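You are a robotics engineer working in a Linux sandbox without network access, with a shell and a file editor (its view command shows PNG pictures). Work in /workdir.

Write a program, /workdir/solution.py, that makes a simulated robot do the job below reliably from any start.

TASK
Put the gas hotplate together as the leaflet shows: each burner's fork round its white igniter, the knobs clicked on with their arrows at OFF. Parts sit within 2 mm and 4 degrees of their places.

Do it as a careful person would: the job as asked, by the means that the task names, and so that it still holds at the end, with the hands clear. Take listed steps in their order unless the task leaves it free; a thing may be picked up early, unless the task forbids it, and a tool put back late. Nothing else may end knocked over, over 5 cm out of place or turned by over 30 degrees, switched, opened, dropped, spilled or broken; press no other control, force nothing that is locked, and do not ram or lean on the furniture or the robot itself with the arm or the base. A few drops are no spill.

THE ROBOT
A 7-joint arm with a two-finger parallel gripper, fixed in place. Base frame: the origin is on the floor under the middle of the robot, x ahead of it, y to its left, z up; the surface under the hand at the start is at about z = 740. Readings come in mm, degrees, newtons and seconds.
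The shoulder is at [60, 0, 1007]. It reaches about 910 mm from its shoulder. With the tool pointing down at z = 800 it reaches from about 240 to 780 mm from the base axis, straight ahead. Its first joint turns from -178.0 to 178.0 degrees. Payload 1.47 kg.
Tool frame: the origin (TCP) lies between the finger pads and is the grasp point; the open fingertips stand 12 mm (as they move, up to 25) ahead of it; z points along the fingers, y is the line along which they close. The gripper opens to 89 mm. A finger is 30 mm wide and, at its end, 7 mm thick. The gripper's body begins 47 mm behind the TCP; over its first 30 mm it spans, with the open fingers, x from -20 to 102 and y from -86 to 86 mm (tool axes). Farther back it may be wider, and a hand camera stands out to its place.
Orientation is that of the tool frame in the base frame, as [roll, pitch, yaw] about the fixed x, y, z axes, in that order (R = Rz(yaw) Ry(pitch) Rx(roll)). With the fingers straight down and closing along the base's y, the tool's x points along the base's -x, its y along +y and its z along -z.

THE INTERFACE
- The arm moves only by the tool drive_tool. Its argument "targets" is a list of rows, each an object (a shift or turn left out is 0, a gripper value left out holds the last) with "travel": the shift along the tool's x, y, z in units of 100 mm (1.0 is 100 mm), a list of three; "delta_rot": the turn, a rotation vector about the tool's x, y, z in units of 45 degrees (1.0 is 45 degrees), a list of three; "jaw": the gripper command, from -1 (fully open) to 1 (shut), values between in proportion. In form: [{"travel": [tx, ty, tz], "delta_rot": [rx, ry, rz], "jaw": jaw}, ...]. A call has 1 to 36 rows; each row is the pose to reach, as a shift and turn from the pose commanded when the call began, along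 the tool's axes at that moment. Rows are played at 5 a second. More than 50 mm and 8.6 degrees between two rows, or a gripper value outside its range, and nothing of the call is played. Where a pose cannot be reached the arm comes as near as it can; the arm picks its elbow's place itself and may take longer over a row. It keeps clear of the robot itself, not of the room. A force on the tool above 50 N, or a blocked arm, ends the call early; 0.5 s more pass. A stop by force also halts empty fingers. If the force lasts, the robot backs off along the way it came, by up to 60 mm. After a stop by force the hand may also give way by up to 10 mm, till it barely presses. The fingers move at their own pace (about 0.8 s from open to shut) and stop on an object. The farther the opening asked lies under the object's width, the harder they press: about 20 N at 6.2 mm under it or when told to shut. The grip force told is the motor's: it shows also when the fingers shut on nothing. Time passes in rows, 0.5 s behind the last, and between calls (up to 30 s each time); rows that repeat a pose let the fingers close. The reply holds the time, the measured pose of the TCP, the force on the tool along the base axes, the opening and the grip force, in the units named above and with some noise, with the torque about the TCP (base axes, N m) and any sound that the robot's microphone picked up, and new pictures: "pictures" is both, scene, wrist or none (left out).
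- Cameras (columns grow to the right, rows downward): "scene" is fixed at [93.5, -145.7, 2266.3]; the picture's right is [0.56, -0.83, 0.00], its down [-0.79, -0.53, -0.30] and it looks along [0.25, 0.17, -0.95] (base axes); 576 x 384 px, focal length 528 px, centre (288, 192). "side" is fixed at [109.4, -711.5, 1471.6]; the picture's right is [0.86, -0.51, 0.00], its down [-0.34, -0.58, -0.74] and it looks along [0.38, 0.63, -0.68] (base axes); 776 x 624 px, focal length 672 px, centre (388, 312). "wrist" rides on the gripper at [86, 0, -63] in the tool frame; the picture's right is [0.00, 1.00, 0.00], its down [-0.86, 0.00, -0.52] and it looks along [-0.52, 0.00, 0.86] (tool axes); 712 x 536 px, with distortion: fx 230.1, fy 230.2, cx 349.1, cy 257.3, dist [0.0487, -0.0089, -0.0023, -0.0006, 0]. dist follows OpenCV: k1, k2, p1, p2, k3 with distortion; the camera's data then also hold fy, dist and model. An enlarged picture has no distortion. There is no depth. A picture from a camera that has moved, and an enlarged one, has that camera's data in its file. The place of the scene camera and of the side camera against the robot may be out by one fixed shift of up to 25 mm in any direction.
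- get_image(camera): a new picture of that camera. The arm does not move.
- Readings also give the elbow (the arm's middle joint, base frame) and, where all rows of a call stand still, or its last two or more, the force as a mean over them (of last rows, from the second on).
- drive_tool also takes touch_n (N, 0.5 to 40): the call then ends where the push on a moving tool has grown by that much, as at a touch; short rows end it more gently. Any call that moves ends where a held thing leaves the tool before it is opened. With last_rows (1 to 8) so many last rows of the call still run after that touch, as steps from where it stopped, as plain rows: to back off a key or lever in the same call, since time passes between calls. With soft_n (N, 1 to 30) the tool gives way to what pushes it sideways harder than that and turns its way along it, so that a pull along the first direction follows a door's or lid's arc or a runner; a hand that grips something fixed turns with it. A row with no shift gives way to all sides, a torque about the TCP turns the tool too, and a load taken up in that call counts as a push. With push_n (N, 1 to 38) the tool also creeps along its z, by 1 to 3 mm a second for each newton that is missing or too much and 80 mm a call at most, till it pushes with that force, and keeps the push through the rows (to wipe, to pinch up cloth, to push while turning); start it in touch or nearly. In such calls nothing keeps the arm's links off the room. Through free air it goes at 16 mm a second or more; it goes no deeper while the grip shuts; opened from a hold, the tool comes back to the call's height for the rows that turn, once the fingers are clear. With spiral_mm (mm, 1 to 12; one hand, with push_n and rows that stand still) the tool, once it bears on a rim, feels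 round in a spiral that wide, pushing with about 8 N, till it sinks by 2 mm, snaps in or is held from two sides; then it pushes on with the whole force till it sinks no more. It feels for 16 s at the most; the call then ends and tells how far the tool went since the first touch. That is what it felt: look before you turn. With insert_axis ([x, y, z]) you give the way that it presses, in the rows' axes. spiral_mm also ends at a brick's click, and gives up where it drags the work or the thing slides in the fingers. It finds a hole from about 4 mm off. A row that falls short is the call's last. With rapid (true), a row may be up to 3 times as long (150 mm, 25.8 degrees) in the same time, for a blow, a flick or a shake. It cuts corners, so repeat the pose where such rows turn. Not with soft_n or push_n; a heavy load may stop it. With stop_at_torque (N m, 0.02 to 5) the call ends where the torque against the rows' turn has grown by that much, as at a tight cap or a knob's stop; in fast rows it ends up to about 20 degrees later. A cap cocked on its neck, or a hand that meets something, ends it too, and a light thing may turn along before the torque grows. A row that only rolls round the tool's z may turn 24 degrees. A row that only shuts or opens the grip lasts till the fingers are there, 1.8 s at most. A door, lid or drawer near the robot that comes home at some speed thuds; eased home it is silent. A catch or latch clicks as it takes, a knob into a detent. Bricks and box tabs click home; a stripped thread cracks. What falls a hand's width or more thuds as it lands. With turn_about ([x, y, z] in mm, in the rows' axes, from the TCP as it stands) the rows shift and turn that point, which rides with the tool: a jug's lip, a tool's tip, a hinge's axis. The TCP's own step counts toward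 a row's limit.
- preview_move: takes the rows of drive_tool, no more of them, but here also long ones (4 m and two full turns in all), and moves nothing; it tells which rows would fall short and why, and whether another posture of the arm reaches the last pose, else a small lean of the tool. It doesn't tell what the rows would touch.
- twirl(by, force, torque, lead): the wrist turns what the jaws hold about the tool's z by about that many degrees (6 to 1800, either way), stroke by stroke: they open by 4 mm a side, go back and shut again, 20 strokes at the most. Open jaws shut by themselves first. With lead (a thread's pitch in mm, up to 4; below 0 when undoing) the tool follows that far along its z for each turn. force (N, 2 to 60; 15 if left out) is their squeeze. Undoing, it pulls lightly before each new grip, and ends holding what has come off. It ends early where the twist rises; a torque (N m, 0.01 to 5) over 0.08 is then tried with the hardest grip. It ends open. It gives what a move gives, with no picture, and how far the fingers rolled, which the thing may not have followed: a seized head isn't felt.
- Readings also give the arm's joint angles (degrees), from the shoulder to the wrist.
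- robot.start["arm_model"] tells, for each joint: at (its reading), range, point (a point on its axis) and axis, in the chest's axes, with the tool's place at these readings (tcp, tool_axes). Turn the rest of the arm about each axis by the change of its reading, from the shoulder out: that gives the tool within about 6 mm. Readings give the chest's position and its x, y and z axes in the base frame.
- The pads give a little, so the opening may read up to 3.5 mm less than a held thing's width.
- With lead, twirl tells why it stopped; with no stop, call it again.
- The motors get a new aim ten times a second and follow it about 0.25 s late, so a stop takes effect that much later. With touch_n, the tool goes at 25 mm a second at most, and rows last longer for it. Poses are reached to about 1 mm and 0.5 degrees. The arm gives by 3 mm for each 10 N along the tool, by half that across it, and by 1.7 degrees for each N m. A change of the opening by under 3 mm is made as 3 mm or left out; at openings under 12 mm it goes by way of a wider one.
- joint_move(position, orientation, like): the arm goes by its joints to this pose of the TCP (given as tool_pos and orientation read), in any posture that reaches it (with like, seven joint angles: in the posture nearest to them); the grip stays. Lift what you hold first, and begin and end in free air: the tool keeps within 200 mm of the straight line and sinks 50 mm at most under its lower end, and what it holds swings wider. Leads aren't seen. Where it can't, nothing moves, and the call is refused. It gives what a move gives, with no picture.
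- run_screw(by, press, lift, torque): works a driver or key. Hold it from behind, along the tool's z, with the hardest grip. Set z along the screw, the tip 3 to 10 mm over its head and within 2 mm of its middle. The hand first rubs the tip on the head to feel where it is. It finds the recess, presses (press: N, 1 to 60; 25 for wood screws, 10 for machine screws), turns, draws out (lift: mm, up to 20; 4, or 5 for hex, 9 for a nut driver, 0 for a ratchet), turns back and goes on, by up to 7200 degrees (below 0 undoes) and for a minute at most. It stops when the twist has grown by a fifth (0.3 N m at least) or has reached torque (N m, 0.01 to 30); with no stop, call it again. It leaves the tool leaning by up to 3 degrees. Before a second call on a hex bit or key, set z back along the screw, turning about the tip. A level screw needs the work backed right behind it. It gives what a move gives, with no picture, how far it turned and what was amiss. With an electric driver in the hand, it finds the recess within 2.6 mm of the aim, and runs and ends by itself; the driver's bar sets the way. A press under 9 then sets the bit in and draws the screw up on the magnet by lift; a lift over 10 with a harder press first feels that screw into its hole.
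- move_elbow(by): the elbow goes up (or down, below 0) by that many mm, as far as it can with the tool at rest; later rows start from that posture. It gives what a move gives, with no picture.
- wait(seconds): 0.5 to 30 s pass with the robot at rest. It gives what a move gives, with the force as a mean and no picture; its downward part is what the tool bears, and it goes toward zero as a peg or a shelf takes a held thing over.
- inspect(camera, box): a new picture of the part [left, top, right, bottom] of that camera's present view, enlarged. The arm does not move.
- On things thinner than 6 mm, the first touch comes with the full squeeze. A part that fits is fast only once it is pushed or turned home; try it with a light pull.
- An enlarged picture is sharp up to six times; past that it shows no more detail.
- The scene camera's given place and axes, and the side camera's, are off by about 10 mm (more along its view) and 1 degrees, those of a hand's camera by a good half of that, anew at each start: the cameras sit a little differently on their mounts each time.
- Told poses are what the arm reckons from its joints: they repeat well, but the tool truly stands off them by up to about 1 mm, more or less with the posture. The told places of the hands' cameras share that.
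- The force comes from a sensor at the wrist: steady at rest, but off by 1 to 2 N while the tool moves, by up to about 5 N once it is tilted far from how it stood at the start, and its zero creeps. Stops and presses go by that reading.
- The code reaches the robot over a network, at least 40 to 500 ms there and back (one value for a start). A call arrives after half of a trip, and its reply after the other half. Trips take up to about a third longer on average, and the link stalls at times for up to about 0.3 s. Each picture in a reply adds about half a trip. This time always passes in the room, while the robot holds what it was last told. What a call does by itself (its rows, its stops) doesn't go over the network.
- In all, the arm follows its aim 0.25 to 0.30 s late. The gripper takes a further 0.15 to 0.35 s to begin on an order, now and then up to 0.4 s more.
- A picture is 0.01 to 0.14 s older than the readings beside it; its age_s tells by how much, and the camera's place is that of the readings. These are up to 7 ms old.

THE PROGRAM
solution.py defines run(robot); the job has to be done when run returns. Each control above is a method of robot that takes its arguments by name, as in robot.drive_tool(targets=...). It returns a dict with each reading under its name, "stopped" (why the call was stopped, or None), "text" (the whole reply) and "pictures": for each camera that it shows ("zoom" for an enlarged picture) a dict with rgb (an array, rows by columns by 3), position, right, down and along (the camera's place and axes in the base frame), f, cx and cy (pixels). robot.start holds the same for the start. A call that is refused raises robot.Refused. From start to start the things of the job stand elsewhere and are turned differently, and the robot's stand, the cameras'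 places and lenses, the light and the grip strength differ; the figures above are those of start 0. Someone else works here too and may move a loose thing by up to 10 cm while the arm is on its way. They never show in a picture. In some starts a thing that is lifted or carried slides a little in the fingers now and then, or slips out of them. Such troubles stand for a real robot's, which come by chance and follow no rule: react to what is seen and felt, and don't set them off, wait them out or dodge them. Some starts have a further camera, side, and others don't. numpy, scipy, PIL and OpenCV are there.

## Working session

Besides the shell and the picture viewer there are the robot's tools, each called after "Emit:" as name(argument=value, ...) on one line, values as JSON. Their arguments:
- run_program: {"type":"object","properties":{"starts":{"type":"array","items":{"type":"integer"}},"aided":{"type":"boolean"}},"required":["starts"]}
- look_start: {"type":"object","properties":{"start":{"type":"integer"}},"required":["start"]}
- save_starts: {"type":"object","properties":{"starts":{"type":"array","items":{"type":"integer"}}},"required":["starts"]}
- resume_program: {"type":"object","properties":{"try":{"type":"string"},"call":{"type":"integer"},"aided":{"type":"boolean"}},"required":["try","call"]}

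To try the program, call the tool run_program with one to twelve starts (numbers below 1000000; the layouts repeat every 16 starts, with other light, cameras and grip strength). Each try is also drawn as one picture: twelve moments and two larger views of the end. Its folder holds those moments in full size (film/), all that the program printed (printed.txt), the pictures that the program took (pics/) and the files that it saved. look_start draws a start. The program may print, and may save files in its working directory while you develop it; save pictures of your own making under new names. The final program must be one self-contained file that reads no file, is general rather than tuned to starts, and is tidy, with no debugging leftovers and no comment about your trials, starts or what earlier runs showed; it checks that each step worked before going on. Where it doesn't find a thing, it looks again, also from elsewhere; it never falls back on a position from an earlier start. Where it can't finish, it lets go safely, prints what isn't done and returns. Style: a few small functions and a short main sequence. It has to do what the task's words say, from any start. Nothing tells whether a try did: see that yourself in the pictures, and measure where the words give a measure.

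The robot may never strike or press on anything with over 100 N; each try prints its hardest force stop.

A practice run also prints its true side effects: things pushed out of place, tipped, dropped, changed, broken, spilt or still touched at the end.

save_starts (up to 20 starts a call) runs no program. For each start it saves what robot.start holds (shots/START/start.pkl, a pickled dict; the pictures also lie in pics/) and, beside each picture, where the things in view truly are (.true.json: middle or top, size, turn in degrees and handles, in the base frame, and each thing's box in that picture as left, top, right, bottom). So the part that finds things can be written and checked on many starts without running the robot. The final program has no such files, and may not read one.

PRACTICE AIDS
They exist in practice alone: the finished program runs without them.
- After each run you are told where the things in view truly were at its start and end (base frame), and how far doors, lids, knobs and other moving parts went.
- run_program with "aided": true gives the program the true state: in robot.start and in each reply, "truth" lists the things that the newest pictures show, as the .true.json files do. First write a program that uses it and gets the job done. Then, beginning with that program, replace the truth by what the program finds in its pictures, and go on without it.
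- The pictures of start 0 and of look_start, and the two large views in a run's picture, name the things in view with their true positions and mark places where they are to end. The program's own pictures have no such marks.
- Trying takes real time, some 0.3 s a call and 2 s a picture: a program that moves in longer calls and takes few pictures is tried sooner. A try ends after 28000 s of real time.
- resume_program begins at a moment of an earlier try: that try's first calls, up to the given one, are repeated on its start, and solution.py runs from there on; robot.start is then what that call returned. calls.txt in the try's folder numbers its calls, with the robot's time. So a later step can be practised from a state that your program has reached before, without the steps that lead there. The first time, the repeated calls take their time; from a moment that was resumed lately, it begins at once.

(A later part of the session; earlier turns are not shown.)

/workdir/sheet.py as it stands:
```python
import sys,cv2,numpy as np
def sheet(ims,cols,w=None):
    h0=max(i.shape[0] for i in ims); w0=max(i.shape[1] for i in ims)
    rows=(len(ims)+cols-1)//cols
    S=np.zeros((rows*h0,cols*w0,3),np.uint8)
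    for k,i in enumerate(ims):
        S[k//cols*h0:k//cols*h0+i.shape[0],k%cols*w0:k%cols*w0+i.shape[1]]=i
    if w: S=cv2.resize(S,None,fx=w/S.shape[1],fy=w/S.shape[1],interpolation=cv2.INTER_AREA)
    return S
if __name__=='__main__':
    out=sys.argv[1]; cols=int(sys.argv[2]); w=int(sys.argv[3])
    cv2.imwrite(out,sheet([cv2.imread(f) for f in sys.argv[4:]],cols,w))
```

```bash
cd /workdir; sed -n 900,1260p solution.py
```

```text
    base, views = find_hotplate(views, TABLE + DECK), []
    for at, height, roll, tilt in ((LARGE, 140, -110, 0), (LARGE, 160, 0, 32), (LARGE, 150, 55, -20),
                                   (SMALL, 150, 110, 20), (SMALL, 130, 0, 0), (SMALL, 150, -55, -20)):
        travel(job, hand_pose(apply(base, [(*at, height)])[0], roll, tilt))
        views.append(job.eye.look(extent(PLATE_EDGES, base, 15)))
    base, quality = calibrate(job.eye, views, base)
    if quality < 0.7:
        raise Trouble("the hotplate could not be measured")
    job.base, job.floor = base, base[2, 3] - DECK


def check_hotplate(job):
    """Measures the hotplate again by its sockets and stems. If it has been shifted, so has all that sits on it."""
    fittings, views = apply(job.base, np.insert(SOCKETS + STEMS, 2, 0, axis=1)), []
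    for (at, _), roll in zip(PLATES, (-60, 60)):
        spot = apply(job.base, [(at[0], -40, 0)])[0]
        travel(job, hand_pose(spot + 170 * UP, roll), WIDEST)
        views += [job.eye.look(square(fitting, 30)) for fitting in fittings if norm(fitting - spot) < 175]
    middle = frame(*np.mean(SOCKETS + STEMS, axis=0))
    fits = [fit(FITTING_EDGES, views, job.base, (size, size, 0, 0, 0, size / 4), middle) for size in (2, 9)]
    base, quality = max(fits, key=lambda found: found[1])
    if quality > 0.3 and norm(apply(base @ inv(job.base), fittings) - fittings, axis=1).max() > 0.9:
        for part in job.parts:
            if part.done:
                part.pose = base @ inv(job.base) @ part.pose
        job.base = base


def anchored(job, view, part):
    """A picture just taken, with its place set right against the hotplate by the sockets nearest to a part's seat."""
    sockets = sorted(SOCKETS, key=lambda at: norm(np.subtract(at, part.seat[:2])))[:4]
    views = [job.eye.look(square(socket, 30)) for socket in apply(job.base, np.insert(sockets, 2, 0, axis=1))]
    base, quality = fit(FITTING_EDGES, views, job.base, (2, 2, 1, 0, 0, 0.5), frame(*np.mean(sockets, axis=0)))
    if quality > 0.35:
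        view.tool = job.base @ inv(base) @ view.tool
    return view


def find_parts(job, views):
    """Notes where the loose parts lie on the table, largest first."""
    job.table, job.leaflet = table_and_leaflet(views, job.base)
    free = job.table.copy()
    for part in sorted(job.parts, key=lambda part: -part.radii[1]):
        part.pose = find_part(part, views, job.floor, free)
        part.lost = part.pose is None
        if not part.lost and not part.is_grate:
            cv2.circle(free, cells(part.pose[:3, 3]), int(part.radii[1] + 6) // CELL, 0, -1)


def best_fit(part, views, guesses, spreads, pivot=np.eye(4), least=0.33):
    """The pose that the pictures confirm best, of those near the guesses. The first spread is preferred."""
    fits = [(*fit(part.shape, views, guess, spread, pivot), rank)
            for guess in guesses for rank, spread in enumerate(spreads)]
    pose, quality, _ = max(fits, key=lambda found: found[1] - 0.04 * found[2])
    if quality < least:
        raise Trouble(f"the {part.name} is not where it should be")
    return pose


def levelled(part, pose):
    """A pose turned about the part's middle till it is level, top up or top down."""
    level = spin(heading(pose)) @ frame(0, 0, 0, 0, 180 * (lean(pose) > 90))
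    return frame(*(pose @ part.middle)[:3, 3]) @ level @ inv(part.middle)


def grounded(job, part, pose, reach):
    """A pose brought on to the table or the hotplate's top, if it is within reach of one."""
    height = apply(pose, part.points)[:, 2].min() - job.floor
    gap = min(height, height - DECK, key=abs)
    return raised(pose, -gap) if abs(gap) < reach or height < 0 else pose


def settled(job, part, pose):
    """A measured pose brought to rest: no deeper than the part's seat, or level on the ground if it is nearly so."""
    if job.is_at_seat(part, pose):
        sunk = (job.seat(part) - pose)[2, 3]
        return raised(pose, sunk) if 0 < sunk < 4 else pose
    level = levelled(part, pose)
    points = apply(level, part.points)
    is_level = abs(points - apply(pose, part.points)).max() < 2.5 or points[:, 2].min() < job.floor
    return grounded(job, part, level if is_level else pose, 4)


def measure(job, part, *spreads):
    """Takes a picture of a part that lies about where it is thought to, and notes its true pose."""
    view = job.eye.look(extent(part.shape, part.pose, 16))
    part.pose = best_fit(part, [view], [part.pose], spreads)


def measure_turn(job, part):
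    """Looks at a part from above to see how it is turned."""
    view, = look_at(job, part.pose[:3, 3], extent(part.shape, part.pose, 26), 125, [0])
    part.pose = best_fit(part, [view], [part.pose @ spin(turn) for turn in range(0, 360, 24)], [(4, 4, 0.3, 0, 0, 10)])


def measure_seated(job, part):
    """Notes the true pose of a part that should be on its seat. In doubt, it is looked at from three sides."""
    guess, spot, turn = part.pose, (part.pose @ part.middle)[:3, 3], 2 * bool(part.period)
    spreads = (1.5, 1.5, 1.5, 2, 2, turn), (4, 4, 2.5, 6, 6, 2 * turn)
    views = [anchored(job, view, part) for view in look_at(job, spot, extent(part.shape, guess, 16), 130, [0])]
    with suppress(Trouble):
        part.pose = settled(job, part, best_fit(part, views, [guess], spreads, least=0.42))
        if job.is_within(part, SURE, 2):
            return
    views += [anchored(job, view, part) for view in look_at(job, spot, extent(part.shape, guess, 16), 130, [-65, 65])]
    part.pose = settled(job, part, best_fit(part, views, [guess], spreads))


def measure_load(job):
    """Notes how the part sits in the fingers; it may have slid or swung in them."""
    part = job.load
    view = job.eye.look(extent(part.shape, job.arm.pose @ job.held, 14))
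    turn = 2 if part.period else 0.5
    spreads = (2, 0.7, 1.5, 2, 4, turn), (3, 0.7, 5, 6, 6, turn), (3, 0.7, 3, 2, 16, turn)
    swings = (0, -44, -22, 22, 44) if part.is_grate else (0,)
    guesses = [view.tool @ job.held @ pinch(job) @ frame(0, 0, 0, 0, swing) @ inv(pinch(job)) for swing in swings]
    job.held = inv(view.tool) @ best_fit(part, [view], guesses, spreads, pinch(job))


def pinch(job):
    """Where the load turns between the pads, as a pose in its frame. A grate turns about the end of the bar held."""
    pose = inv(job.held) @ frame(0, 0, tip_depth(job.arm.width) - 8)
    if job.load.is_grate:
        pose[:3, 3] = *34 * np.round(unit(pose[:2, 3])), 62
    return pose


# ---------------------------------------------------------------- hunting for a part that may lie anyhow

def metal_layer(view, colours, deck):
    """Where metal shows: it is a little warmer than the table even where it mirrors it, and bluer than the deck."""
    red, green, blue = np.moveaxis(colours, -1, 0)
    warmth = cv2.GaussianBlur((red - blue) / (red + blue + 0.1), (0, 0), 1.3)
    table = np.float32((warmth < 0.08) & (green > 0.4))
    excess = warmth - cv2.blur(warmth * table, (201, 201)) / (cv2.blur(table, (201, 201)) + 0.02)
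    mirroring = ramp(excess, 0.01, 0.04) * ramp(warmth, 0.16, 0.11) * ramp(green, 0.4, 0.55)
    layer, seen = np.maximum(tints(colours)["white"], 0.6 * mirroring), view.shows(deck)
    if seen.sum() > 50:
        blueness = (blue - green) / (blue + green + 0.1)
        layer *= ramp(blueness - np.percentile(view.sample(blueness, deck)[seen], 40), 0.012, 0.035)
    return layer


def colour_layers(job, part, views):
    """For each picture an image of two layers: where the part's colour shows, and where anything can show.

    The colour counts less on the leaflet and on other things that are known to have it."""
    deck = np.mgrid[-120:340:3, -194:116:3, 0:1].reshape(3, -1).T
    deck, depth = apply(job.base, deck), deck_depth(deck[:, :2])
    bare, leaflet = deck[None, depth > 10][:, ::9], np.insert(MAP[job.leaflet > 30], 2, job.floor, axis=1)
    known = [deck[depth < (-1 if part.colour == "black" else -99)]]
    known += [apply(other.pose, other.points) for other in job.parts
              if other.colour == part.colour and other is not part and not other.lost]
    layers = []
    for view in views:
        colours = cv2.GaussianBlur(view.rgb, (0, 0), 0.7) / np.float32(view.table_colour)
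        layer = metal_layer(view, colours, bare) if part.colour == "white" else tints(colours)[part.colour]
        layer = layer * (1 - 0.6 * view.covered(np.vstack(known))) * (1 - 0.8 * view.covered(leaflet))
        layers.append(np.float32(np.dstack([layer, np.ones_like(layer)]) * view.unhidden()[..., None]))
    return layers


def likeness(part, poses, views, layers, scale):
    """For each pose, how well the part's colour fills its outline in the pictures, and ends there all round."""
    random = np.random.default_rng(0)
    outline = random.permutation(part.shape[part.shape[:, 5, 1] == BOTH])[:48]
    outline = outline[np.argsort(np.arctan2(outline[:, 0, 0], outline[:, 0, 1]))]
    face = apply(poses, random.permutation(part.face_points)[:32])
    total = 0
    for view, layer in zip(views, layers):
        rays = poses[:, :3, 3] - view.camera[:3, 3]
        pixel = np.median(norm(rays, axis=1)) / view.focal
        half = max(scale, 1.3 * pixel)
        layer = cv2.GaussianBlur(layer, (0, 0), 0.5 * half / pixel)
        points, across, _ = view.edges(outline, poses)
        fill, inner, outer = (view.sample(layer, at) for at in (face, points - half * across, points + half * across))
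        strength = view.contrast(points, across, 0, half)
        edge = strength / (strength + 40)
        rim = np.sqrt(inner[..., 0] * edge) * np.maximum(outer[..., 1] - outer[..., 0], edge * outer[..., 1])
        all_round = np.prod(rim.reshape(len(poses), 6, -1).mean(axis=2) + 0.1, axis=1) ** (1 / 6) - 0.1
        breadth = np.minimum(abs(np.sum(unit(rays) * poses[:, :3, 2], axis=1)) + part.face / part.radii[1] / 2, 1)
        total = total + (np.sqrt(fill[..., 0].mean(axis=1) * breadth) * np.maximum(all_round, 0)) ** 1.5
    return total ** (1 / 1.5)


def resting(part, poses, heights, where):
    """Near 1 for poses within a map in which a part can lie: it neither floats nor sticks in other things."""
    column, row = cells((poses @ part.middle)[:, :3, 3]).T
    depth = depth_in(heights, apply(poses, part.points[::len(part.points) // 90]))
    floats, sticks = np.maximum(-depth.max(axis=1) - 4, 0), np.mean(np.clip(depth - 3, 0, 15), axis=1)
    possible = where[row, column] & (part.may_have_toppled | (lean(poses) < 60))
    return possible / (1 + (floats / 12) ** 2 + (sticks / 3) ** 2)


def first_guesses(part, views, layers, heights, where, random):
    """Poses that bring some point of a part to where its colour shows. Most lie about flat, either way up."""
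    spots = np.c_[MAP[where], heights[where]][random.integers(np.count_nonzero(where), size=(600, 600))]
    spots[..., 2] += random.uniform(size=(600, 600)) ** 2 * (part.radii[1] * 1.5 + 20)
    seen = np.sum([view.sample(layer, spots) for view, layer in zip(views, layers)], axis=0).reshape(-1, 2)
    odds = np.float64(seen[:, 0] / (seen[:, 1] + 1)) ** 4 + 1e-12
    count = 16000
    spots = random.choice(spots.reshape(-1, 3), count, p=odds / odds.sum())
    flips = random.choice([0, 180 * part.may_have_toppled], count, p=[0.6, 0.4])
    tips = flips + random.normal(size=count) * random.choice([2, 25, 60], count)
    poses = np.tile(np.eye(4), (count, 1, 1))
    angles = np.c_[random.uniform(0, 360, count), tips, random.uniform(0, 360, count)]
    poses[:, :3, :3] = Rotation.from_euler("zxz", angles, degrees=True).as_matrix()
    poses[:, :3, 3] = spots - apply(poses, random.choice(part.face_points, (count, 1)))[:, 0]
    return poses


def distinct(part, poses, scores, count):
    """The best of these poses, but few that are alike, or that crowd in one place."""
    order = np.argsort(-scores)
    middles = (poses @ part.middle)[:, :2, 3] / np.sqrt(part.radii[1])
    kinds = np.c_[middles / 2, poses[:, :3, 2] * 0.9].round()
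    order = order[np.sort(np.unique(kinds[order], axis=0, return_index=True)[1])[:1000]]
    crowd = np.tril(norm(middles[order] - middles[order, None], axis=-1) < 5).sum(axis=1)
    return order[np.argsort(-scores[order] / (crowd + 6))[:count]]


def hunt(job, part, views, where):
    """The likeliest poses of a part within a map, best first, by random guesses that close in."""
    layers, heights = colour_layers(job, part, views), job.heights(2, [part])
    poses = first_guesses(part, views, layers, heights, where, job.random)
    for step, count in zip((1, 0.8, 0.6, 0.5, 0.4, 0.3, 0.2, 0.12, 0), (300, 200, 120, 80, 50, 30, 20, 20, 20)):
        size = step * np.sqrt(part.radii[1])
        scores = likeness(part, poses, views, layers, np.clip(size, 1, 4)) * resting(part, poses, heights, where)
        best = distinct(part, poses, scores, count)
        if step == 0:
            return poses[best], scores[best]
        moves = job.random.normal(size=(4000, 6)) * size * np.r_[1, 1, 1, [70 / part.radii[1]] * 3]
        moves[:, 5] *= job.random.choice([1, 8], 4000)
        moves[:len(best)] = 0
        poses = poses[best][np.arange(4000) % len(best)] @ part.middle @ frames(moves) @ inv(part.middle)


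def teeth(part, view, pose):
    """How clearly a flame ring's teeth show where they should; 1 if they face away."""
    facing = unit(view.camera[:3, 3] - pose[:3, 3]) @ pose[:3, 2]
    angle, radius = np.radians(np.arange(0, 360, 0.5)), part.radii[1] - 1
    rim = apply(pose, [np.c_[radius * np.cos(angle), radius * np.sin(angle), 0 * angle + part.face - 3 * (1 - facing)]])
    ripple = abs(np.fft.rfft(np.log(view.colours(rim)[0, :, 0] + 20)))[11:60].max() / 360
    return np.clip(ripple / 0.06, 0.3, 3) if facing > -0.5 else 1


def support(part, views, pose):
    """By how much the edges that the pictures confirm outweigh the others. A flame ring's teeth count as well."""
    _, _, offsets, weights = all_edge_offsets(part.shape, views, pose, 0.8)
    total = np.sum(weights * (abs(offsets) < 0.4) - 0.3)
    return total * np.mean([teeth(part, view, pose) for view in views]) if part.colour == "brass" else total


def identify(job, part, views, where):
    """A part's pose from close pictures, whichever way up and round it lies, and how sure that is."""
    spread = (2.5, 2.5, 2.5, 6, 6, 8 * bool(part.period))
    waist = frame(0, 0, np.mean(part.shape[part.shape[:, 5, 1] == BOTH, :4, 2]))
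    flips = [waist @ frame(0, 0, 0, 0, tip) @ inv(waist) for tip in ([0, 180] if part.may_have_toppled else [0])]
    layers, heights = colour_layers(job, part, views), job.heights(2, [part])

    def rated(guesses):
        fits = [fit(part.shape, views, guess, spread, part.middle) for guess in guesses]
        poses, qualities = map(np.array, zip(*fits))
        ratings = qualities * np.sqrt(likeness(part, poses, views, layers, 1) * resting(part, poses, heights, where))
        return poses[ratings.argmax()], ratings.max()

    guesses = [guess @ flip for guess in hunt(job, part, views, where)[0][:4] for flip in flips]
    pose, _ = rated(guesses + [guesses[0] if part.pose is None else part.pose])
    turns = range(0, 360, 20) if part.has_front else [0]
    pairs = [(side, grounded(job, part, levelled(part, side), 7)) for side in pose @ flips]
    sides = [rated([guess @ spin(turn) for guess in pair for turn in turns]) for pair in pairs]
    return max(sides, key=lambda found: support(part, views, found[0]) * (1 + 0.1 * found[0][2, 2]))


def likely_spots(job, part, views, where):
    """Three places at which a part may lie, well apart if there are so many."""
    spots = []
    for spot in (hunt(job, part, views, where)[0] @ part.middle)[:, :3, 3]:
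        if all(norm(spot - other) > part.radii[1] / 2 + 25 for other in spots):
            spots.append(spot)
    return (spots * 3)[:3]


def spots_to_search(job, part, where):
    """Places to look at for a lost part: where it was last, round there, then all over the table.

    Each comes with the rating that the best find so far must have to end the search."""
    if part.pose is not None:
        spot = (part.pose @ part.middle)[:3, 3]
        spot[2] += min(depth_in(job.heights(30, [part]), spot) + part.face / 2, 0)
        yield spot, 0.55
        with suppress(Trouble):
            views = look_round(job, np.r_[spot[:2], job.floor + DECK / 2], part.radii[1] + 170, 210)
            yield from zip(likely_spots(job, part, views, where), (0.5, 0.5, 0.45))
    for enough in (0.38, 0.31, 0.24):
        views = look_over_table(job, job.random.uniform(-12, 12))
        yield from zip(likely_spots(job, part, views, where), (0.5, 0.5, enough))


def find_again(job, part):
    """Looks for a lost part and measures it, however it lies."""
    where = cv2.erode(cv2.fillConvexPoly(job.table.copy(), job.hotplate_cells(), 1), np.ones((5, 5))) > 0
    finds, reach = [(None, 0)], part.radii[1]
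    for spot, enough in spots_to_search(job, part, where):
        near = where & (norm(MAP - spot[:2], axis=-1) < reach + 50)
        if near.any():
            with suppress(Trouble):
                finds.append(identify(job, part, look_round(job, spot, reach + 25, 125), near))
        pose, rating = max(finds, key=lambda found: found[1])
        if rating > enough:
            part.pose, part.lost = settled(job, part, pose), False
            return
    part.steps += 10        # so long a search is not worth many repeats
    raise Trouble(f"the {part.name} is not to be seen")


# ---------------------------------------------------------------- handling the parts

PLAY = 10        # the fingers open this much wider than a part
EMPTY = 0.7      # under this opening they hold nothing


def clash(job, tools, width, leave_out):
    """How much the open hand, at these poses, runs into other things or comes near them."""
    spots = apply(tools, hand_points(width + PLAY))
    return sum(weight * np.clip(depth_in(job.heights(margin, leave_out), spots) + 2, 0, 10).sum(axis=-1)
               for margin, weight in ((4, 1), (12, 0.1)))


def grip_costs(job, part, tools, width, leave_out):
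    """How awkward tool poses are for taking or leaving a part. Each mishap adds some chance to the choice."""
    costs = strain(tools) + strain(raised(tools, 70)) + 0.03 * abs(wrist_roll(tools))
    costs += clash(job, tools, width, leave_out)
    return costs + job.random.uniform(0, 2 * max(part.steps - 3, 0), costs.shape)


def plan(job, part, start, end, lifted=True):
    """The grip that suits the arm best at both ends of a move, the part's pose at the end, and the cost.

    Knobs, and parts that are held off their middle, are lifted only with the fingers about upright."""
    options = raised(grips(part, lifted), part.gap * job.is_at_seat(part, start))
    stack = [other for other in job.parts if other.done and other.seat[:2] == part.seat[:2]]
    taking = grip_costs(job, part, start @ options, part.width, [part])
    putting = grip_costs(job, part, end @ options, part.width, stack + [part])
    total = taking[:, None] + putting + 0.7 * TILTS
    if lifted and (any(part.hold[:2]) or part.is_knob):
        total += TILTS ** 2 / (2 if part.is_grate else 6)
    if part.has_front or not lifted:
        total[~np.eye(len(taking), dtype=bool)] = np.inf
    first, last, side, tilt = np.unravel_index(total.argmin(), total.shape)
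    grip, end_grip = options[[first, last], side, tilt]
    return grip, end @ end_grip @ inv(grip), total.min()


def drawn_back(tool, by):
    """A tool pose moved upward in the plane of the pads."""
    return frame(*by * unit(UP - tool[:3, 1] * tool[2, 1])) @ tool


def pick_up(job, part, grip, width):
    arm, turn = job.arm, 3 * bool(part.period)
```

```bash
cd /workdir; sed -n 1260,1590p solution.py
```

```text
    arm, turn = job.arm, 3 * bool(part.period)
    play = part.release + 2 if job.is_at_seat(part, part.pose) else PLAY
    travel(job, drawn_back(part.pose @ grip, 60), width + play)
    measure(job, part, (3, 3, 0.5, 0, 0, turn), (12, 12, 0.5, 0, 0, 3 * turn))
    tool, part.touched = part.pose @ grip, True
    if not (arm.go(drawn_back(tool, 24), step=20) and arm.go(tool, step=3, touch_n=5)):
        if norm((arm.pose - tool)[:3, 3]) > 2.5:
            raise Trouble(f"the fingers met something on their way to the {part.name}")
        arm.go(raised(arm.aim, 1.5))
    arm.set_fingers(0)
    if not max(width - 4.5, EMPTY) < arm.width < width + 4:
        raise Trouble(f"the fingers did not close on the {part.name}")
    centring = frame(0, -(inv(arm.pose) @ tool)[1, 3])
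    job.load, job.held, arm.heard = part, centring @ inv(arm.pose) @ part.pose, ""


def lift_clear(job):
    """Lifts a wide load, watching how it sags, until all of it hangs free."""
    heights = job.heights(6, [job.load])
    for _ in range(4):
        job.arm.insist(job.arm.go(raised(job.arm.aim, 45), step=10))
        measure_load(job)
        if depth_in(heights, apply(job.arm.pose @ job.held, job.load.points)).max() < -8:
            return


def let_go(job):
    """Opens the fingers and draws them clear: upward, or backward from a part that will topple towards them."""
    arm = job.arm
    opening, clear = max(arm.width + (job.load.release if job.load else 7), 14), drawn_back(arm.aim, 60)
    if job.load:
        job.load.pose = arm.pose @ job.held
        if lean(job.load.pose) > 30 and arm.width > EMPTY and not job.load.is_grate:
            opening, clear = arm.width + 20, arm.aim @ frame(0, 0, -80)
    job.load = None
    arm.set_fingers(opening)
    arm.follow(between(arm.aim, clear, 12) + [clear] * 2)


def headroom(job, tools):
    """By how much all things are cleared by the hand, drawn back or not, and by the forearm behind it."""
    hand = hand_points(WIDEST)
    hand = depth_in(job.heights(20, [job.load]), apply(tools, np.vstack([hand, hand[-125:] - 80 * UP])))
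    forearm = SHOULDER + wrist_of(tools)[:, None] * np.linspace(1, 0.5, 6)[:, None] - 60 * UP
    return -np.hstack([hand, depth_in(job.heights(110, [job.load]), forearm)]).max(axis=1)


def free_place(job):
    """The tool's pose for leaving the load on a free spot of the table, as nearly upright as the hand allows."""
    part, count = job.load, 6000
    room = cv2.distanceTransform(np.uint8(job.table & (job.heights(0, [part]) < job.floor + 1)), cv2.DIST_L2, 3) * CELL
    odds = np.minimum(np.float64(room), part.radii[1] + 50).ravel() ** 4
    spots = job.random.choice(len(odds), count, p=odds / odds.sum())
    middles = np.insert(MAP.reshape(-1, 2)[spots], 2, job.floor, axis=1)
    rolls, tilts = job.random.uniform((-130, -20), (130, 85), (count, 2)).T
    tools = np.array(list(map(hand_pose, middles, rolls, tilts)))
    tools[:, :3, 3] += middles - (tools @ job.held @ part.middle)[:, :3, 3]
    load = apply(tools @ job.held, part.points[::5])
    lifts = np.maximum(depth_in(job.heights(6, [part]), load).max(axis=1), 2 - headroom(job, tools))
    tools[:, 2, 3] += lifts
    drops = load[..., 2].min(axis=1) + lifts - job.floor
    cramp = np.maximum(part.radii[1] + 70 - room.ravel()[spots], 0)
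    leans = lean(tools @ job.held)
    costs = leans + 3 * np.maximum(leans - 68, 0) + drops + cramp / 2
    return tools[np.argmin(costs + strain(tools) + strain(raised(tools, 120)))]


def put_down(job):
    """Puts what is still in the fingers on the table, and lets go."""
    arm = job.arm
    if job.load and arm.width > EMPTY:
        way = 200
        with suppress(Trouble):
            travel(job, raised(free_place(job), 100))
            arm.raise_elbow()
            arm.touches(raised(arm.aim, CLEARANCE - 100), step=5, touch_n=12)
            way = CLEARANCE + 2
        if arm.width > EMPTY:
            arm.go(raised(arm.aim, -way), step=3, touch_n=4)
    let_go(job)


def turning_grip(job, part):
    """The grip on a part's waist from which the hand can best turn it upright."""
    width, tilts = part.waist[3], np.radians(range(-20, 66, 5))
    choices = []
    for aside, bite in ((-8, 2), (0, 3), (8, 2), (-7, 5), (0, 6), (7, 5), (0, 9)):
        options = waist_grips(part, aside, bite)
        lowest = apply(part.pose @ options, hand_points(width + PLAY))[..., 2].min(axis=1)
        options = options[(lean(part.pose @ options) > 120) & (lowest > job.floor + 0.5)]
        inside, boxes = apply(inv(options), part.points), hand_boxes(width + PLAY / 2)
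        fouling = sum(np.all((inside > low) & (inside < high), axis=-1).sum(axis=1) for low, high in boxes)
        upright = np.clip(options[:, 2, :3] @ [np.sin(tilts), 0 * tilts, -np.cos(tilts)], -1, 1).max(axis=1)
        costs = grip_costs(job, part, part.pose @ options, width, [part]) + np.degrees(np.arccos(upright))
        choices += zip(costs + 10 * fouling - 2 * bite, options)
    if not choices:
        raise Trouble(f"the {part.name} offers no hold")
    return min(choices, key=lambda choice: choice[0])[1]


def lies_badly(job, part):
    """Whether a part lies so that its usual hold cannot well be taken."""
    is_hemmed_in = not part.is_wide and clash(job, part.pose @ grips(part), part.width, [part]).min() > 100
    return lean(part.pose) > 50 or is_hemmed_in


def set_aside(job, part):
    """Takes a part, however it lies, and lays it on the table with its top up, or nearer to that."""
    if lies_badly(job, part):
        pick_up(job, part, turning_grip(job, part), part.waist[3])
    else:
        pick_up(job, part, plan(job, part, part.pose, job.seat(part))[0], part.width)
    if part.is_wide:
        lift_clear(job)
    put_down(job)
    part.lost = True


def handy_place(job, part):
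    """A place to which the part can slide freely, and from which it is easily taken to its seat."""
    heights, outline = job.heights(14, [part]), part.points * (1, 1, 0)
    shifts = [(0, 0)] + [way * np.array([np.cos(angle), np.sin(angle)]) for way in (40, 80, 120, 160, 200)
                         for angle in np.radians(bearing(part.pose) + 180 + np.array([-40, -20, 0, 20, 40]))]
    places = []
    for shift in shifts:
        on_the_way = np.array([frame(*share * np.array(shift)) for share in np.linspace(0.2, 1, 6)])
        swept = apply(on_the_way @ part.pose, outline)
        if not any(shift) or (depth_in(heights, swept).max() < 4 and job.on_table(swept)):
            places += [frame(*shift) @ part.pose @ spin(turn) for turn in ((0, 90) if part.is_knob else (0,))]
    costs = [plan(job, part, place, job.seat(part))[2] + 0.1 * norm((place - part.pose)[:2, 3]) for place in places]
    return places[np.argmin(costs)]


def make_handy(job, part):
    """Slides a part nearer, or turns it, if the arm cannot well take it to its seat as it lies on the table."""
    is_handy = plan(job, part, part.pose, job.seat(part))[2] < (20 if part.is_grate else 50)
    if is_handy or part.pose[2, 3] > job.floor + 4 or lean(part.pose) > 4:
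        return
    place = handy_place(job, part)
    if not np.allclose(place, part.pose):
        grip, place, _ = plan(job, part, part.pose, place, lifted=False)
        pick_up(job, part, grip, part.width)
        job.arm.follow(job.arm.path(raised(place, 1) @ inv(job.held), 10))
        let_go(job)
        measure(job, part, (4, 4, 0.5, 0, 0, 4 * bool(part.period)))


def landing(job, place, share=1):
    """The load's pose as it first meets its place: a grate may hang askew, and then lands on its far feet."""
    if not job.load.is_grate:
        return place
    pose, side = job.arm.pose @ job.held, np.round(unit(pinch(job)[:2, 3]))
    sag = np.degrees(np.arcsin(pose[2, :2] @ side))
    feet = frame(*-side * (job.load.radii[1] + 1), 4)
    return place @ feet @ frame(0, 0, 0, *share * sag * np.cross([*side, 0], UP)) @ inv(feet)


def swing_level(job, place):
    """Sets a hanging grate's far feet into their sockets, then lowers its near side while it turns in the fingers."""
    arm, shares = job.arm, np.linspace(1, 0, 16)
    poses = np.array([landing(job, place, share) for share in shares])
    spots = (poses @ pinch(job))[:, :3, 3]
    tool = poses[0] @ inv(job.held)
    arm.go(raised(tool, -2), step=2, touch_n=3)
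    slack = np.clip(arm.aim[2, 3] - tool[2, 3], 0, 3)
    tools = np.array([frame(*spot - spots[0] + share * slack * UP) @ tool for spot, share in zip(spots, shares)])
    arm.follow(tools, touch_n=18)
    reached = norm(tools[:, :3, 3] - arm.pose[:3, 3], axis=1).argmin()
    job.held = inv(tools[reached]) @ poses[reached]
    measure_load(job)


def offset_from(job, place):
    """How far the load is beside a place, and how far over it."""
    shift = (inv(place) @ job.arm.pose @ job.held)[:3, 3]
    return norm(shift[:2]), shift[2] - job.load.gap


def lower_on_to(job, place):
    """Lowers the load from over its place, by touch. Tells whether it has come to bear there."""
    arm = job.arm
    if arm.touches(raised(landing(job, place), job.load.entry + 2) @ inv(job.held), step=5, touch_n=8):
        return False
    for _ in range(2):
        if lean(landing(job, place)) > 2.5:
            swing_level(job, place)
    if lean(landing(job, place)) > 5:
        return False
    if arm.touches(raised(place, -4) @ inv(job.held), step=2, touch_n=4) and offset_from(job, place)[1] > 4:
        arm.play([arm.aim] * 2, push_n=6, spiral_mm=3, insert_axis=(-UP @ arm.aim[:3, :3]).tolist())
    if arm.width < EMPTY:
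        raise Trouble(f"the {job.load.name} slipped out")
    return max(offset_from(job, place)) < 4 or "snap" in arm.heard


def carry_to(job, place):
    part, part.clicked = job.load, False
    for attempt in range(3):
        if part.is_wide and (attempt == 0 or part.is_grate):
            lift_clear(job)
        travel(job, raised(landing(job, place), part.entry + 16 + 1.3 * swing_room(job)) @ inv(job.held))
        measure_load(job)
        if lower_on_to(job, place):
            return
    raise Trouble(f"the {part.name} does not go on to its seat")


def press_home(job):
    arm = job.arm
    for force in (30, 40):
        arm.go(raised(arm.aim, -24), step=2, touch_n=force)
        job.load.clicked |= "snap" in arm.heard
        if job.load.clicked:
            return
    raise Trouble("the knob does not click on")


# ---------------------------------------------------------------- the job

MOST_STEPS = 25


def is_seated(job, part):
    """A part is held to less than the allowed 2 mm while it is still easy to better."""
    if part.is_knob:
        return part.clicked and job.is_within(part, 3, 3)
    grated = not part.is_grate and any(other.done and other.is_grate for other in job.parts)
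    return job.is_within(part, min(1.25 + 0.15 * part.shifts + 0.35 * grated, 2), 3)


def is_covered(job, part):
    return np.mean(depth_in(job.heights(2, [part]), apply(part.pose, part.face_points)) > 2) > 0.3


def review(job):
    """Looks whether the parts that show on the hotplate are still on their seats."""
    for part in sorted(job.parts, key=lambda part: part.seat[1::-1]):
        if part.done and not is_covered(job, part):
            try:
                measure_seated(job, part)
            except Trouble:
                part.lost = True
            part.done = not part.lost and is_seated(job, part)


def in_the_way(job, part):
    """The later parts that have to come off before a part can be brought on to its seat."""
    if part.lost:
        return []
    later = [other for other in job.parts[job.parts.index(part) + 1:] if other.pose is not None]
    if job.is_within(part, 4, 12) and not is_covered(job, part):
        later = [other for other in later if other.is_grate]
    return [other for other in later if other.pose[2, 3] > job.floor + DECK / 2
            and norm((other.pose - job.seat(part))[:2, 3]) < other.radii[1] + part.radii[1]]


def put_on(job, part):
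    """Takes a part to its seat, or shifts it there if it is nearly there; then measures where it has come to rest."""
    nearly = job.is_within(part, 4, 12)
    part.shifts += nearly
    if not nearly:
        make_handy(job, part)
    grip, place, _ = plan(job, part, part.pose, job.nearest_seat(part) if nearly else job.seat(part), lifted=not nearly)
    shift = place @ inv(part.pose)
    pick_up(job, part, grip, part.width)
    if nearly:
        job.arm.go(shift @ part.pose @ inv(job.held), step=1, touch_n=8)
    else:
        carry_to(job, place)
    if part.is_knob:
        press_home(job)
    let_go(job)
    part.pose = place
    measure_seated(job, part)


def advance(job, part, blocks):
    """One step with a part: finding it, taking it out of the way, turning it upright or putting it on."""
    if job.arm.is_twisted() or part.lost:
        untwist(job)
    if part.has_front and part.steps == 1 and not part.lost:
        measure_turn(job, part)
    if part.lost:
        check_hotplate(job)
        find_again(job, part)
        review(job)
    elif blocks or (lies_badly(job, part) and not job.is_within(part, 4, 12)):
        set_aside(job, part)
    else:
        put_on(job, part)
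    part.done = not part.lost and is_seated(job, part)


def assemble(job, parts):
    """Works on the first of these parts that is not on its seat, until there is none."""
    while part := next((part for part in parts if not part.done), None):
        blockers = in_the_way(job, part)
        part = [part, *blockers][-1]
        part.steps, part.done = part.steps + 1, False
        if part.steps > MOST_STEPS:
            raise Trouble(f"the {part.name} could not be put on")
        try:
            advance(job, part, bool(blockers))
            if all(part.done for part in parts):
                review(job)
        except Trouble as trouble:
            print(f"Trying again: {trouble}")
            part.lost, part.done = True, False
            put_down(job)


def survey(job):
    for offset in (0, 12, -12):
        with suppress(Trouble):
            views = look_over_table(job, offset)
            measure_hotplate(job, views)
            return find_parts(job, views)
    raise Trouble("the hotplate was not found")


def run(robot):
    job = Job(robot)
    try:
        survey(job)
        assemble(job, job.parts[:10])       # the burners are checked before the grates cover them
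        assemble(job, job.parts)
        print("The hotplate is put together.")
    except Trouble as trouble:
        print(f"Stopped: {trouble}. Not in place:", ", ".join(part.name for part in job.parts if not part.done))
    with suppress(Trouble):
        put_down(job)
```

```bash
cd /workdir; export OMP_NUM_THREADS=1 OPENBLAS_NUM_THREADS=1; python3 t48.py 033 034 035 2>&1 | cut -c1-200; cat dev.py | head -60; cat dbg/log.py | head -120
```

```text
033_start226 yaw  0.11 [-0.1 -1.  -0.1 -0.5]  worst 2.0 small grate, 1.7 black ring cap
033_start238 yaw -0.23 [-0.3  0.7 -0.3 -0.2] -> [-0.8 -0.1 -0.8 -0.7]  worst 1.5 inner flame crown, 1.5 black ring cap
033_start243 yaw  0.11 [-0.7 -0.1 -0.7  0.4]  worst 1.8 large flame ring, 1.1 large grate
033_start244 yaw -0.07 [-0.2 -0.4 -0.2 -0.7]  worst 1.9 small burner disc, 0.7 large drip ring
033_start245 yaw  0.07 [-0.5 -0.  -0.5  0.2]  worst 1.6 inner burner disc, 1.3 small burner disc
033_start246 yaw  0.01 [-0.3  0.1 -0.3  0.1]  worst 1.5 small flame ring, 1.2 small burner body
033_start247 yaw  0.06 [-0.3  0.  -0.3  0.3]  worst 1.2 small flame ring, 1.2 large burner body
033_start248 yaw  0.08 [-0.1  0.2 -0.1  0.5]  worst 1.5 large flame ring, 1.5 black ring cap
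034_start249 yaw  0.05 [-0.1  0.4 -0.1  0.6]  worst 1.5 inner flame crown, 1.2 small burner body
034_start250 yaw  0.08 [-0.5  0.  -0.5  0.4]  worst 1.6 small burner disc, 1.2 small burner body
034_start251 yaw -0.04 [-0.5  0.8 -0.5  0.6]  worst 1.3 large drip ring, 1.3 small drip ring
034_start252 yaw  0.16 [-0.7 -0.8 -0.7 -0.1]  worst 1.3 small drip ring, 1.3 small grate
034_start253 yaw -0.07 [ 0.1  0.2  0.1 -0.1]  worst 1.8 large flame ring, 1.8 black ring cap
034_start254 yaw -0.03 [-0.2  0.3 -0.2  0.2]  worst 1.5 large grate, 1.5 inner burner disc
034_start255 yaw  0.06 [-0.3 -0.1 -0.3  0.2]  worst 1.4 inner burner disc, 1.4 large drip ring
034_start256 yaw -0.04 [0.1 0.9 0.1 0.8]  worst 1.4 small flame ring, 1.4 small burner disc
034_start257 yaw  0.03 [-0.1 -0.  -0.1  0.1]  worst 1.9 small grate, 1.3 small burner disc
034_start258 yaw  0.21 [-0.6 -0.3 -0.6  0.6]  worst 1.2 small burner body, 1.1 inner flame crown
034_start259 yaw  0.01 [-0.4 -0.2 -0.4 -0.2]  worst 1.1 large drip ring, 1.1 large grate
034_start260 yaw -0.05 [-0.1  0.1 -0.1 -0.1]  worst 1.5 inner burner disc, 1.1 small flame ring
035_start261 yaw  0.01 [-0.5 -0.  -0.5 -0. ]  worst 2.1 small grate, 1.3 small drip ring
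035_start262 yaw  0.19 [-0.9 -0.6 -0.9  0.2]  worst 1.5 small drip ring, 1.2 small burner body
035_start263 yaw  0.00 [ 0.1 -0.1  0.1 -0.1]  worst 1.4 inner burner disc, 1.0 large burner body
035_start264 yaw  0.01 [-0.2  0.5 -0.2  0.5]  worst 1.9 black ring cap, 1.2 small burner disc
035_start265 yaw -0.01 [0.4 0.3 0.4 0.2]  worst 1.4 inner burner disc, 1.0 large drip ring
035_start266 yaw -0.03 [-0.4  0.4 -0.4  0.3]  worst 1.4 inner flame crown, 1.3 small burner disc
035_start267 yaw -0.03 [-0.4  0.6 -0.4  0.5]  worst 1.3 large flame ring, 1.3 large drip ring
035_start268 yaw -0.01 [ 0.1 -0.2  0.1 -0.3]  worst 0.9 inner burner disc, 0.9 large drip ring
035_start269 yaw -0.08 [ 0.4 -0.2  0.4 -0.5]  worst 0.9 inner burner disc, 0.8 large grate
035_start270 yaw -0.06 [-0.1 -0.3 -0.1 -0.5]  worst 1.3 small burner disc, 1.2 small grate
035_start271 yaw -0.14 [ 0.3 -0.1  0.3 -0.7]  worst 1.9 small burner disc, 1.4 large burner body
035_start272 yaw -0.06 [ 0.4 -0.   0.4 -0.3]  worst 1.4 small burner disc, 1.1 large drip ring
import glob,json,pickle,cv2,numpy as np,types,sys
from sheet import sheet
S=types.ModuleType('S'); sys.modules['S']=S
exec(''.join(open(f).read() for f in sorted(glob.glob('/workdir/src/[a-y]*.py'))),S.__dict__)
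globals().update({k:v for k,v in S.__dict__.items() if not k.startswith('__')})
class FakeArm: width=88.7
class FakeEye:
    def __init__(s,told,mount=None): s.told_mount=told; s.mount=told if mount is None else mount; s.arm=FakeArm()
def eye_of(start):
    a=FakeArm(); S.Arm.note(a,start); return FakeEye(inv(a.pose)@told_pose(start['pictures']['wrist']))
def overlay(v,shape,pose,im=None,col=(0,255,0),gamma=1):
    if im is None: im=np.ascontiguousarray((255*(v.rgb[...,::-1]/255)**gamma).astype(np.uint8))
    P,n,f=v.edges(shape,pose); ok=v.shows(P)&f
    for u in v.pixels(P)[ok]: cv2.circle(im,(int(round(u[0]*16)),int(round(u[1]*16))),18,col,-1,cv2.LINE_AA,4)
    return im
def txt(im,t,y=22):
    cv2.putText(im,t,(4,y),0,.7,(0,0,0),4); cv2.putText(im,t,(4,y),0,.7,(0,255,255),1); return im
np.set_printoptions(precision=2,suppress=True,linewidth=170)
PARTS={p.name:p for p in leaflet_parts()}
class LazyView(View):
    @property
    def rgb(s):
        if s.key not in _cache:
            if len(_cache)>16: _cache.pop(next(iter(_cache)))
            _cache[s.key]=cv2.imdecode(s.log['jpg'],1).astype(np.float32)
        return _cache[s.key]
_cache={}
import functools
@functools.lru_cache(2)
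def load_run(d):
    L=pickle.load(open(glob.glob(f'/workdir/runs/{d}*/log.pkl')[0],'rb')); out=[]
    eye=FakeEye(L[0]['told'],L[-1]['mount'])
    for k,l in enumerate(L):
        v=LazyView.__new__(LazyView); v.key=(d,k); v.focal=l['focal']; v.centre=l['centre']; v.tool=l['tool']; v.width=l['width']; v.eye=eye
        v.table_colour=l.get('table_colour',np.array([70.,95,130])); v.log=l; v.tag=l['tag']; v.part=PARTS.get(l['part']); v.base=l['base']; v.fits=l['fits']; v.n=k; v.fit=l.get('chosen') or (max(l['fits'],key=lambda f:f['q']) if l['fits'] else None); out.append(v)
    return out
def show(V,ids,cols=4,w=2000,gamma=.8,out='v/a.png'):
    ims=[]
    for k in ids:
        v=V[k]; im=np.ascontiguousarray((255*(v.rgb[...,::-1]/255)**gamma).astype(np.uint8))
        if v.fit:
            sh=S.FITTING_EDGES if v.fit['n']==len(S.FITTING_EDGES) else v.part.shape if v.part is not None else None
            if sh is not None: overlay(v,sh,v.fit['pose'],im)
        ims.append(txt(im,'%d %s %s'%(k,v.tag,'%.2f'%v.fit['q'] if v.fit else '')))
    cv2.imwrite(out,sheet(ims,cols,w))

def fake_job(v):
    j=Job.__new__(Job); j.parts=leaflet_parts(); j.base=v.base; j.floor=v.base[2,3]-DECK; j.leaflet=np.zeros(MAP.shape[:2]); j.table=np.ones(MAP.shape[:2],np.uint8); j.load=None; j.eye=v.eye; j.random=np.random.default_rng(0)
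    for p,(pose,done,lost) in zip(j.parts,v.log.get('parts') or []): p.pose,p.done,p.lost,p.touched=pose,done,lost,True
    return j
def true_of(v,name,near):
    t=[t for t in v.log['truth'] or [] if t['name']==name]
    return min(t,key=lambda t:norm(near[:2]-t['centre'][:2])) if t else None


import pickle, traceback
np.set_printoptions(precision=1,suppress=True,linewidth=200)
_N=[0]; _G=globals(); _L=[]; _T=[]; _J=[None]; _ctx=['']
def _say(*a): _T.append(' '.join(str(x) for x in a))
def _wrap(name,after=None,tag=True):
    if name not in _G: return
    f=_G[name]
    def g(*a,**k):
        old=_ctx[0]
        if tag: _ctx[0]=name
        try: r=f(*a,**k)
        except Trouble as t:
            if not hasattr(t,'said'): t.said=1; _say('!!',name,t)
            raise
        finally: _ctx[0]=old
        if after: after(r,*a,**k)
        return r
    _G[name]=g
_look=Eye.look
class _Spy:
    def __init__(s,r): s.r=r; s.last={}
    def __getattr__(s,k): return getattr(s.r,k)
    def inspect(s,**k):
        s.last=s.r.inspect(**k); return s.last
def _true(pose,name):
    t=[t for t in _L[_N[0]]['truth'] or [] if t['name']==name]
    if not t: return None,None
    h={'drip':7,'large burner body':15.6,'small burner body':14.5,'crown':10.5,'flame ring':8.5,'disc':7,'cap':7,'grate':33.8,'knob':13.6}
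    c=apply(pose,[(0,-6.05*('body' in name),[v for k,v in h.items() if k in name][0])])[0]
    return min(t,key=lambda t:norm(c-t['centre'])),c
def _truth(pose,name):
    t,c=_true(pose,name); tilt=np.degrees(np.arccos(np.clip(pose[2,2],-1,1)))
    if not t: return 'tilt %.0f'%tilt
    return 'ERR %s tilt %.0f/%s'%(c-t['centre'],tilt,t.get('tilt'))+(' yaw %.1f'%wrap(heading(pose)-t['yaw'],90) if any(k in name for k in('body','knob','grate')) else '')
def look(self,points=None):
    v=_look(self,points); v.n=len(_L); j=_J[0]
    _L.append(dict(tag=_ctx[0],jpg=cv2.imencode('.png',v.rgb.astype(np.uint8))[1],focal=v.focal,centre=v.centre,tool=v.tool,width=v.width,told=self.told_mount,mount=self.mount,fits=[],truth=self.robot.last.get('truth'),time=self.robot.last.get('time'),
       base=j.base if j else None,part=_J[1] if len(_J)>1 else None,table_colour=v.table_colour,parts=[(p.pose,p.done,p.lost) for p in j.parts] if j else None,index=_J[2] if j else None,held=j.held if j else None))
    return v
Eye.look=look
_fit=fit
def fit(shape,views,pose,spread,pivot=np.eye(4)):
    r=_fit(shape,views,pose,spread,pivot); _N[0]=views[-1].n; _L[views[-1].n]['fits'].append(dict(views=len(views),prior=pose,pose=r[0],q=r[1],spread=spread,pivot=pivot,n=len(shape))); return r
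def _best(pose,name):
    f=min(_L[_N[0]]['fits'],key=lambda f:norm(f['pose']-pose)); _L[_N[0]]['chosen']=f
    return '#%d q%.2f s%g d%s'%(_N[0],f['q'],max(f['spread'][:5]),values_of(inv(f['prior']@f['pivot'])@f['pose']@f['pivot']))+' '+_truth(pose,name)
_play=Arm.play
def play(self,poses,opening=None,**o):
    ok=_play(self,poses,opening,**o); r=self.reply
    extra={k:v for k,v in r.items() if k not in('stopped','text','time','tool_pos','orientation','ft_force','torque','width','gripper_force','joint angles','elbow','chest position','chest axes','pictures','truth')}
    extra={k:v for k,v in extra.items() if not k.startswith(('joints allow','mean','stopped in','stops so'))}
    st=(r['stopped'] or '').replace('stopped in row','@').replace(': the force on the tool changed by as much as was asked',' TOUCH').split('; the commanded')[0]
    _say('   .',_ctx[0],len(poses),{k:v for k,v in o.items() if k!='insert_axis'} or '',opening,'ok' if ok else 'NO',r['tool_pos'],'e',self.pose[:3,3]-poses[-1][:3,3],'F',r['ft_force'],'w',r['width'],'G',r['gripper_force'],'J',np.round(r['joint angles']).astype(int),st,extra or '','t',r['time'])
    return ok
Arm.play=play
_re=Arm.raise_elbow
def _re2(self):
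    e=self.reply['elbow']; _re(self); _say('  elbow',e,self.reply['elbow'],np.round(self.reply['joint angles']),self.reply['stopped'],self.pose[:3,3]-self.aim[:3,3])
Arm.raise_elbow=_re2
_wrap('best_fit',lambda r,p,*a,**k:_say('  fit',_ctx[0],p.name if _ctx[0]=='review' else '',_best(r,p.name),r[:3,3]),False)
_wrap('plan',lambda r,j,p,s,*a,**k:_ctx[0]=='put_on' and _say('  plan tilt %.0f roll %.0f -> %.0f cost %.0f'%(180-lean(r[0]),wrist_roll(s@r[0]),wrist_roll(r[1]@r[0]),r[2]),k or ''),False)
_wrap('handy_place',lambda r,j,p:_say('  handy',r[:2,3]-p.pose[:2,3],'%.0f'%wrap(heading(r)-heading(p.pose))))
_wrap('carry_to',lambda r,j,p,*a:_say('  down',values_of(inv(p)@j.arm.pose@j.held)))
_wrap('put_on',lambda r,j,p:_say('  seated',is_seated(j,p),values_of(inv(j.nearest_seat(p))@p.pose)))
_wrap('untwist',lambda r,j:_say('  untwist',np.round(j.arm.reply['joint angles']),j.arm.reply['stopped']))
_wrap('identify',lambda r,j,p,*a:_say('  cand #%d'%(len(_L)-1),r[0][:3,3],'r %.2f'%r[1],_truth(r[0],p.name)))
_wrap('find_again',lambda r,j,p:_say('  REFOUND #%d'%(len(_L)-1),p.pose[:3,3],_truth(p.pose,p.name)))
_wrap('measure_hotplate',lambda r,j,*a:_say('base',values_of(j.base),values_of(inv(j.eye.told_mount)@j.eye.mount)))
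_wrap('check_hotplate',lambda r,j:_say('  hotplate',values_of(j.base),[('%.2f'%f['q'],values_of(inv(f['prior']@f['pivot'])@f['pose']@f['pivot'])[[0,1,5]]) for f in _L[-1]['fits']]))
_wrap('anchored',lambda r,j,v,p:_say('  anchor q%.2f'%_L[-1]['fits'][-1]['q'],values_of(inv(_L[-1]['fits'][-1]['prior']@_L[-1]['fits'][-1]['pivot'])@_L[-1]['fits'][-1]['pose']@_L[-1]['fits'][-1]['pivot'])[[0,1,2,5]]))
_wrap('review',lambda r,j:_say('  REVIEW open:',[p.name for p in j.parts[:max([k for k,p in enumerate(j.parts) if p.steps])+1] if not p.done]))
_wrap('turning_grip',lambda r,j,p:_say('  TURN grip tool lean %.0f roll %.0f'%(180-lean(p.pose@r),wrist_roll(p.pose@r))))
_wrap('free_place',lambda r,j:_say('  ASIDE',r[:3,3],'tool %.0f roll %.0f part lean %.0f drop %.0f'%(180-lean(r),wrist_roll(r),lean(r@j.held),apply(r@j.held,j.load.points)[:,2].min()-j.floor)))
_wrap('find_parts',lambda r,j,*a:_say('found',[None if p.pose is None else p.pose[:2,3].round().astype(int).tolist() for p in j.parts]))
for _n in('travel','pick_up','let_go','press_home','look_over_table','make_handy','measure','measure_turn','measure_load','swing_level','put_down','lift_clear','set_aside'): _wrap(_n)
_advance=advance
def advance(j,p,b):
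    if _J[2:]!=[j.parts.index(p)]: _say('==',p.name)
    _J[:]=[j,p.name,j.parts.index(p)]; return _advance(j,p,b)
_run=run
def run(robot):
    try: _run(_Spy(robot))
    except Exception: print(traceback.format_exc()); _say(traceback.format_exc())
    pickle.dump(_L,open('log.pkl','wb')); open('log.txt','w').write('\n'.join(_T)+'\n')
```

```bash
cd /workdir; ls runs/036_start1009/pics | wc -l; ls runs/036_start1009/pics | tail -8; tail -5 runs/036_start1009/calls.txt; f=$(ls runs/036_start1009/pics/*.json | tail -1); cat $f | head -40; cat t55.py; cat t49.py
```

```text
468
500_zoom.json
500_zoom.png
501_zoom.json
501_zoom.png
502_zoom.json
502_zoom.png
503_zoom.json
503_zoom.png
450 956.6 s inspect
451 957.4 s inspect
452 958.2 s inspect
453 960.7 s drive_tool
454 963.4 s drive_tool
{"position": [518.6, -83.2, 1025.7], "right": [-0.1762, -0.9844, -0.0004], "down": [-0.8438, 0.1509, 0.5151], "along": [-0.507, 0.0911, -0.8572], "f": 943.3, "cx": 56.8, "cy": 1005.2, "age_s": 0.051}import re,glob,sys,numpy as np
np.set_printoptions(precision=2,suppress=True)
from collections import defaultdict
D=defaultdict(list); N=defaultdict(list)
for f in sum([glob.glob(f'runs/{r}_*/log.txt') for r in sys.argv[1:]],[]):
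    name=None;down=None
    for l in open(f):
        if l.startswith('=='): name=l[3:].strip()
        v=lambda l:np.array(re.search(r'\[(.*)\]',l).group(1).split(),float)
        if l.startswith('  down'): down=v(l)
        if l.startswith('  seated'):
            if down is not None: D[name].append(np.r_[down[:2],v(l)[:2]])
            else: N[name].append(v(l)[:2])
            down=None
for n,a in D.items():
    a=np.array(a); print('%-20s'%n,len(a),'seated mean',a[:,2:].mean(0),'sd',a[:,2:].std(0),'max %.1f'%np.linalg.norm(a[:,2:],axis=1).max(),'| nudged',len(N[n]),*(['mean',np.mean(N[n],0),'sd',np.std(N[n],0)] if N[n] else []))
# belief error (part relative to seat) against truth, last review
from t48 import *
R=[]
for d in sorted(sum([glob.glob(f'runs/{r}_*') for r in sys.argv[1:]],[])):
    L=pickle.load(open(d+'/log.pkl','rb')); T=max((l['truth'] for l in L[-10:][::-1] if l['truth']),key=len)
    b1=L[-1]['base']; tb=true_base(T,b1)
    if tb is None or '021_start200' in d: continue
    row=[];bel=[]
    for p,(pose,done,lost) in zip(leaflet_parts(),L[-1]['parts']):
        t=[t for t in T if t['name']==p.name]
        if 'knob' in p.name or not t: row.append((np.nan,)*2); bel.append((np.nan,)*2); continue
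        l=apply(inv(tb),[t[0]['centre']])[0,:2]+(0,6.05*('body' in p.name))-p.seat[:2]
        m=(inv(b1)@pose)[:2,3]-p.seat[:2]
        row.append(m-l); bel.append(m)
    R.append((d,np.array(row),np.array(bel)))
pickle.dump(R,open('t49.pkl','wb'))
A=np.array([r[1] for r in R]); Bl=np.array([r[2] for r in R]); names=[p.name for p in leaflet_parts()]
for k,n in enumerate(names[:12]): print('%-20s'%n,'meas-true mean',np.nanmean(A[:,k],0),'sd',np.nanstd(A[:,k],0),' belief mean',np.nanmean(Bl[:,k],0),'rms %.2f'%np.sqrt(np.nanmean((Bl[:,k]**2).sum(-1))),'true rms %.2f'%np.sqrt(np.nanmean(((Bl-A)[:,k]**2).sum(-1))))
for nm,ids in(('large',[0,7,8,10]),('small',[1,9,11])):
    m=np.nanmean(A[:,ids],1); print(nm,'systematic sd',m.std(0),'scatter',np.nanstd(A[:,ids]-m[:,None],axis=(0,1))*np.sqrt(len(ids)/(len(ids)-1)),'largest',np.sort(norm(m,axis=1))[-8:])
```

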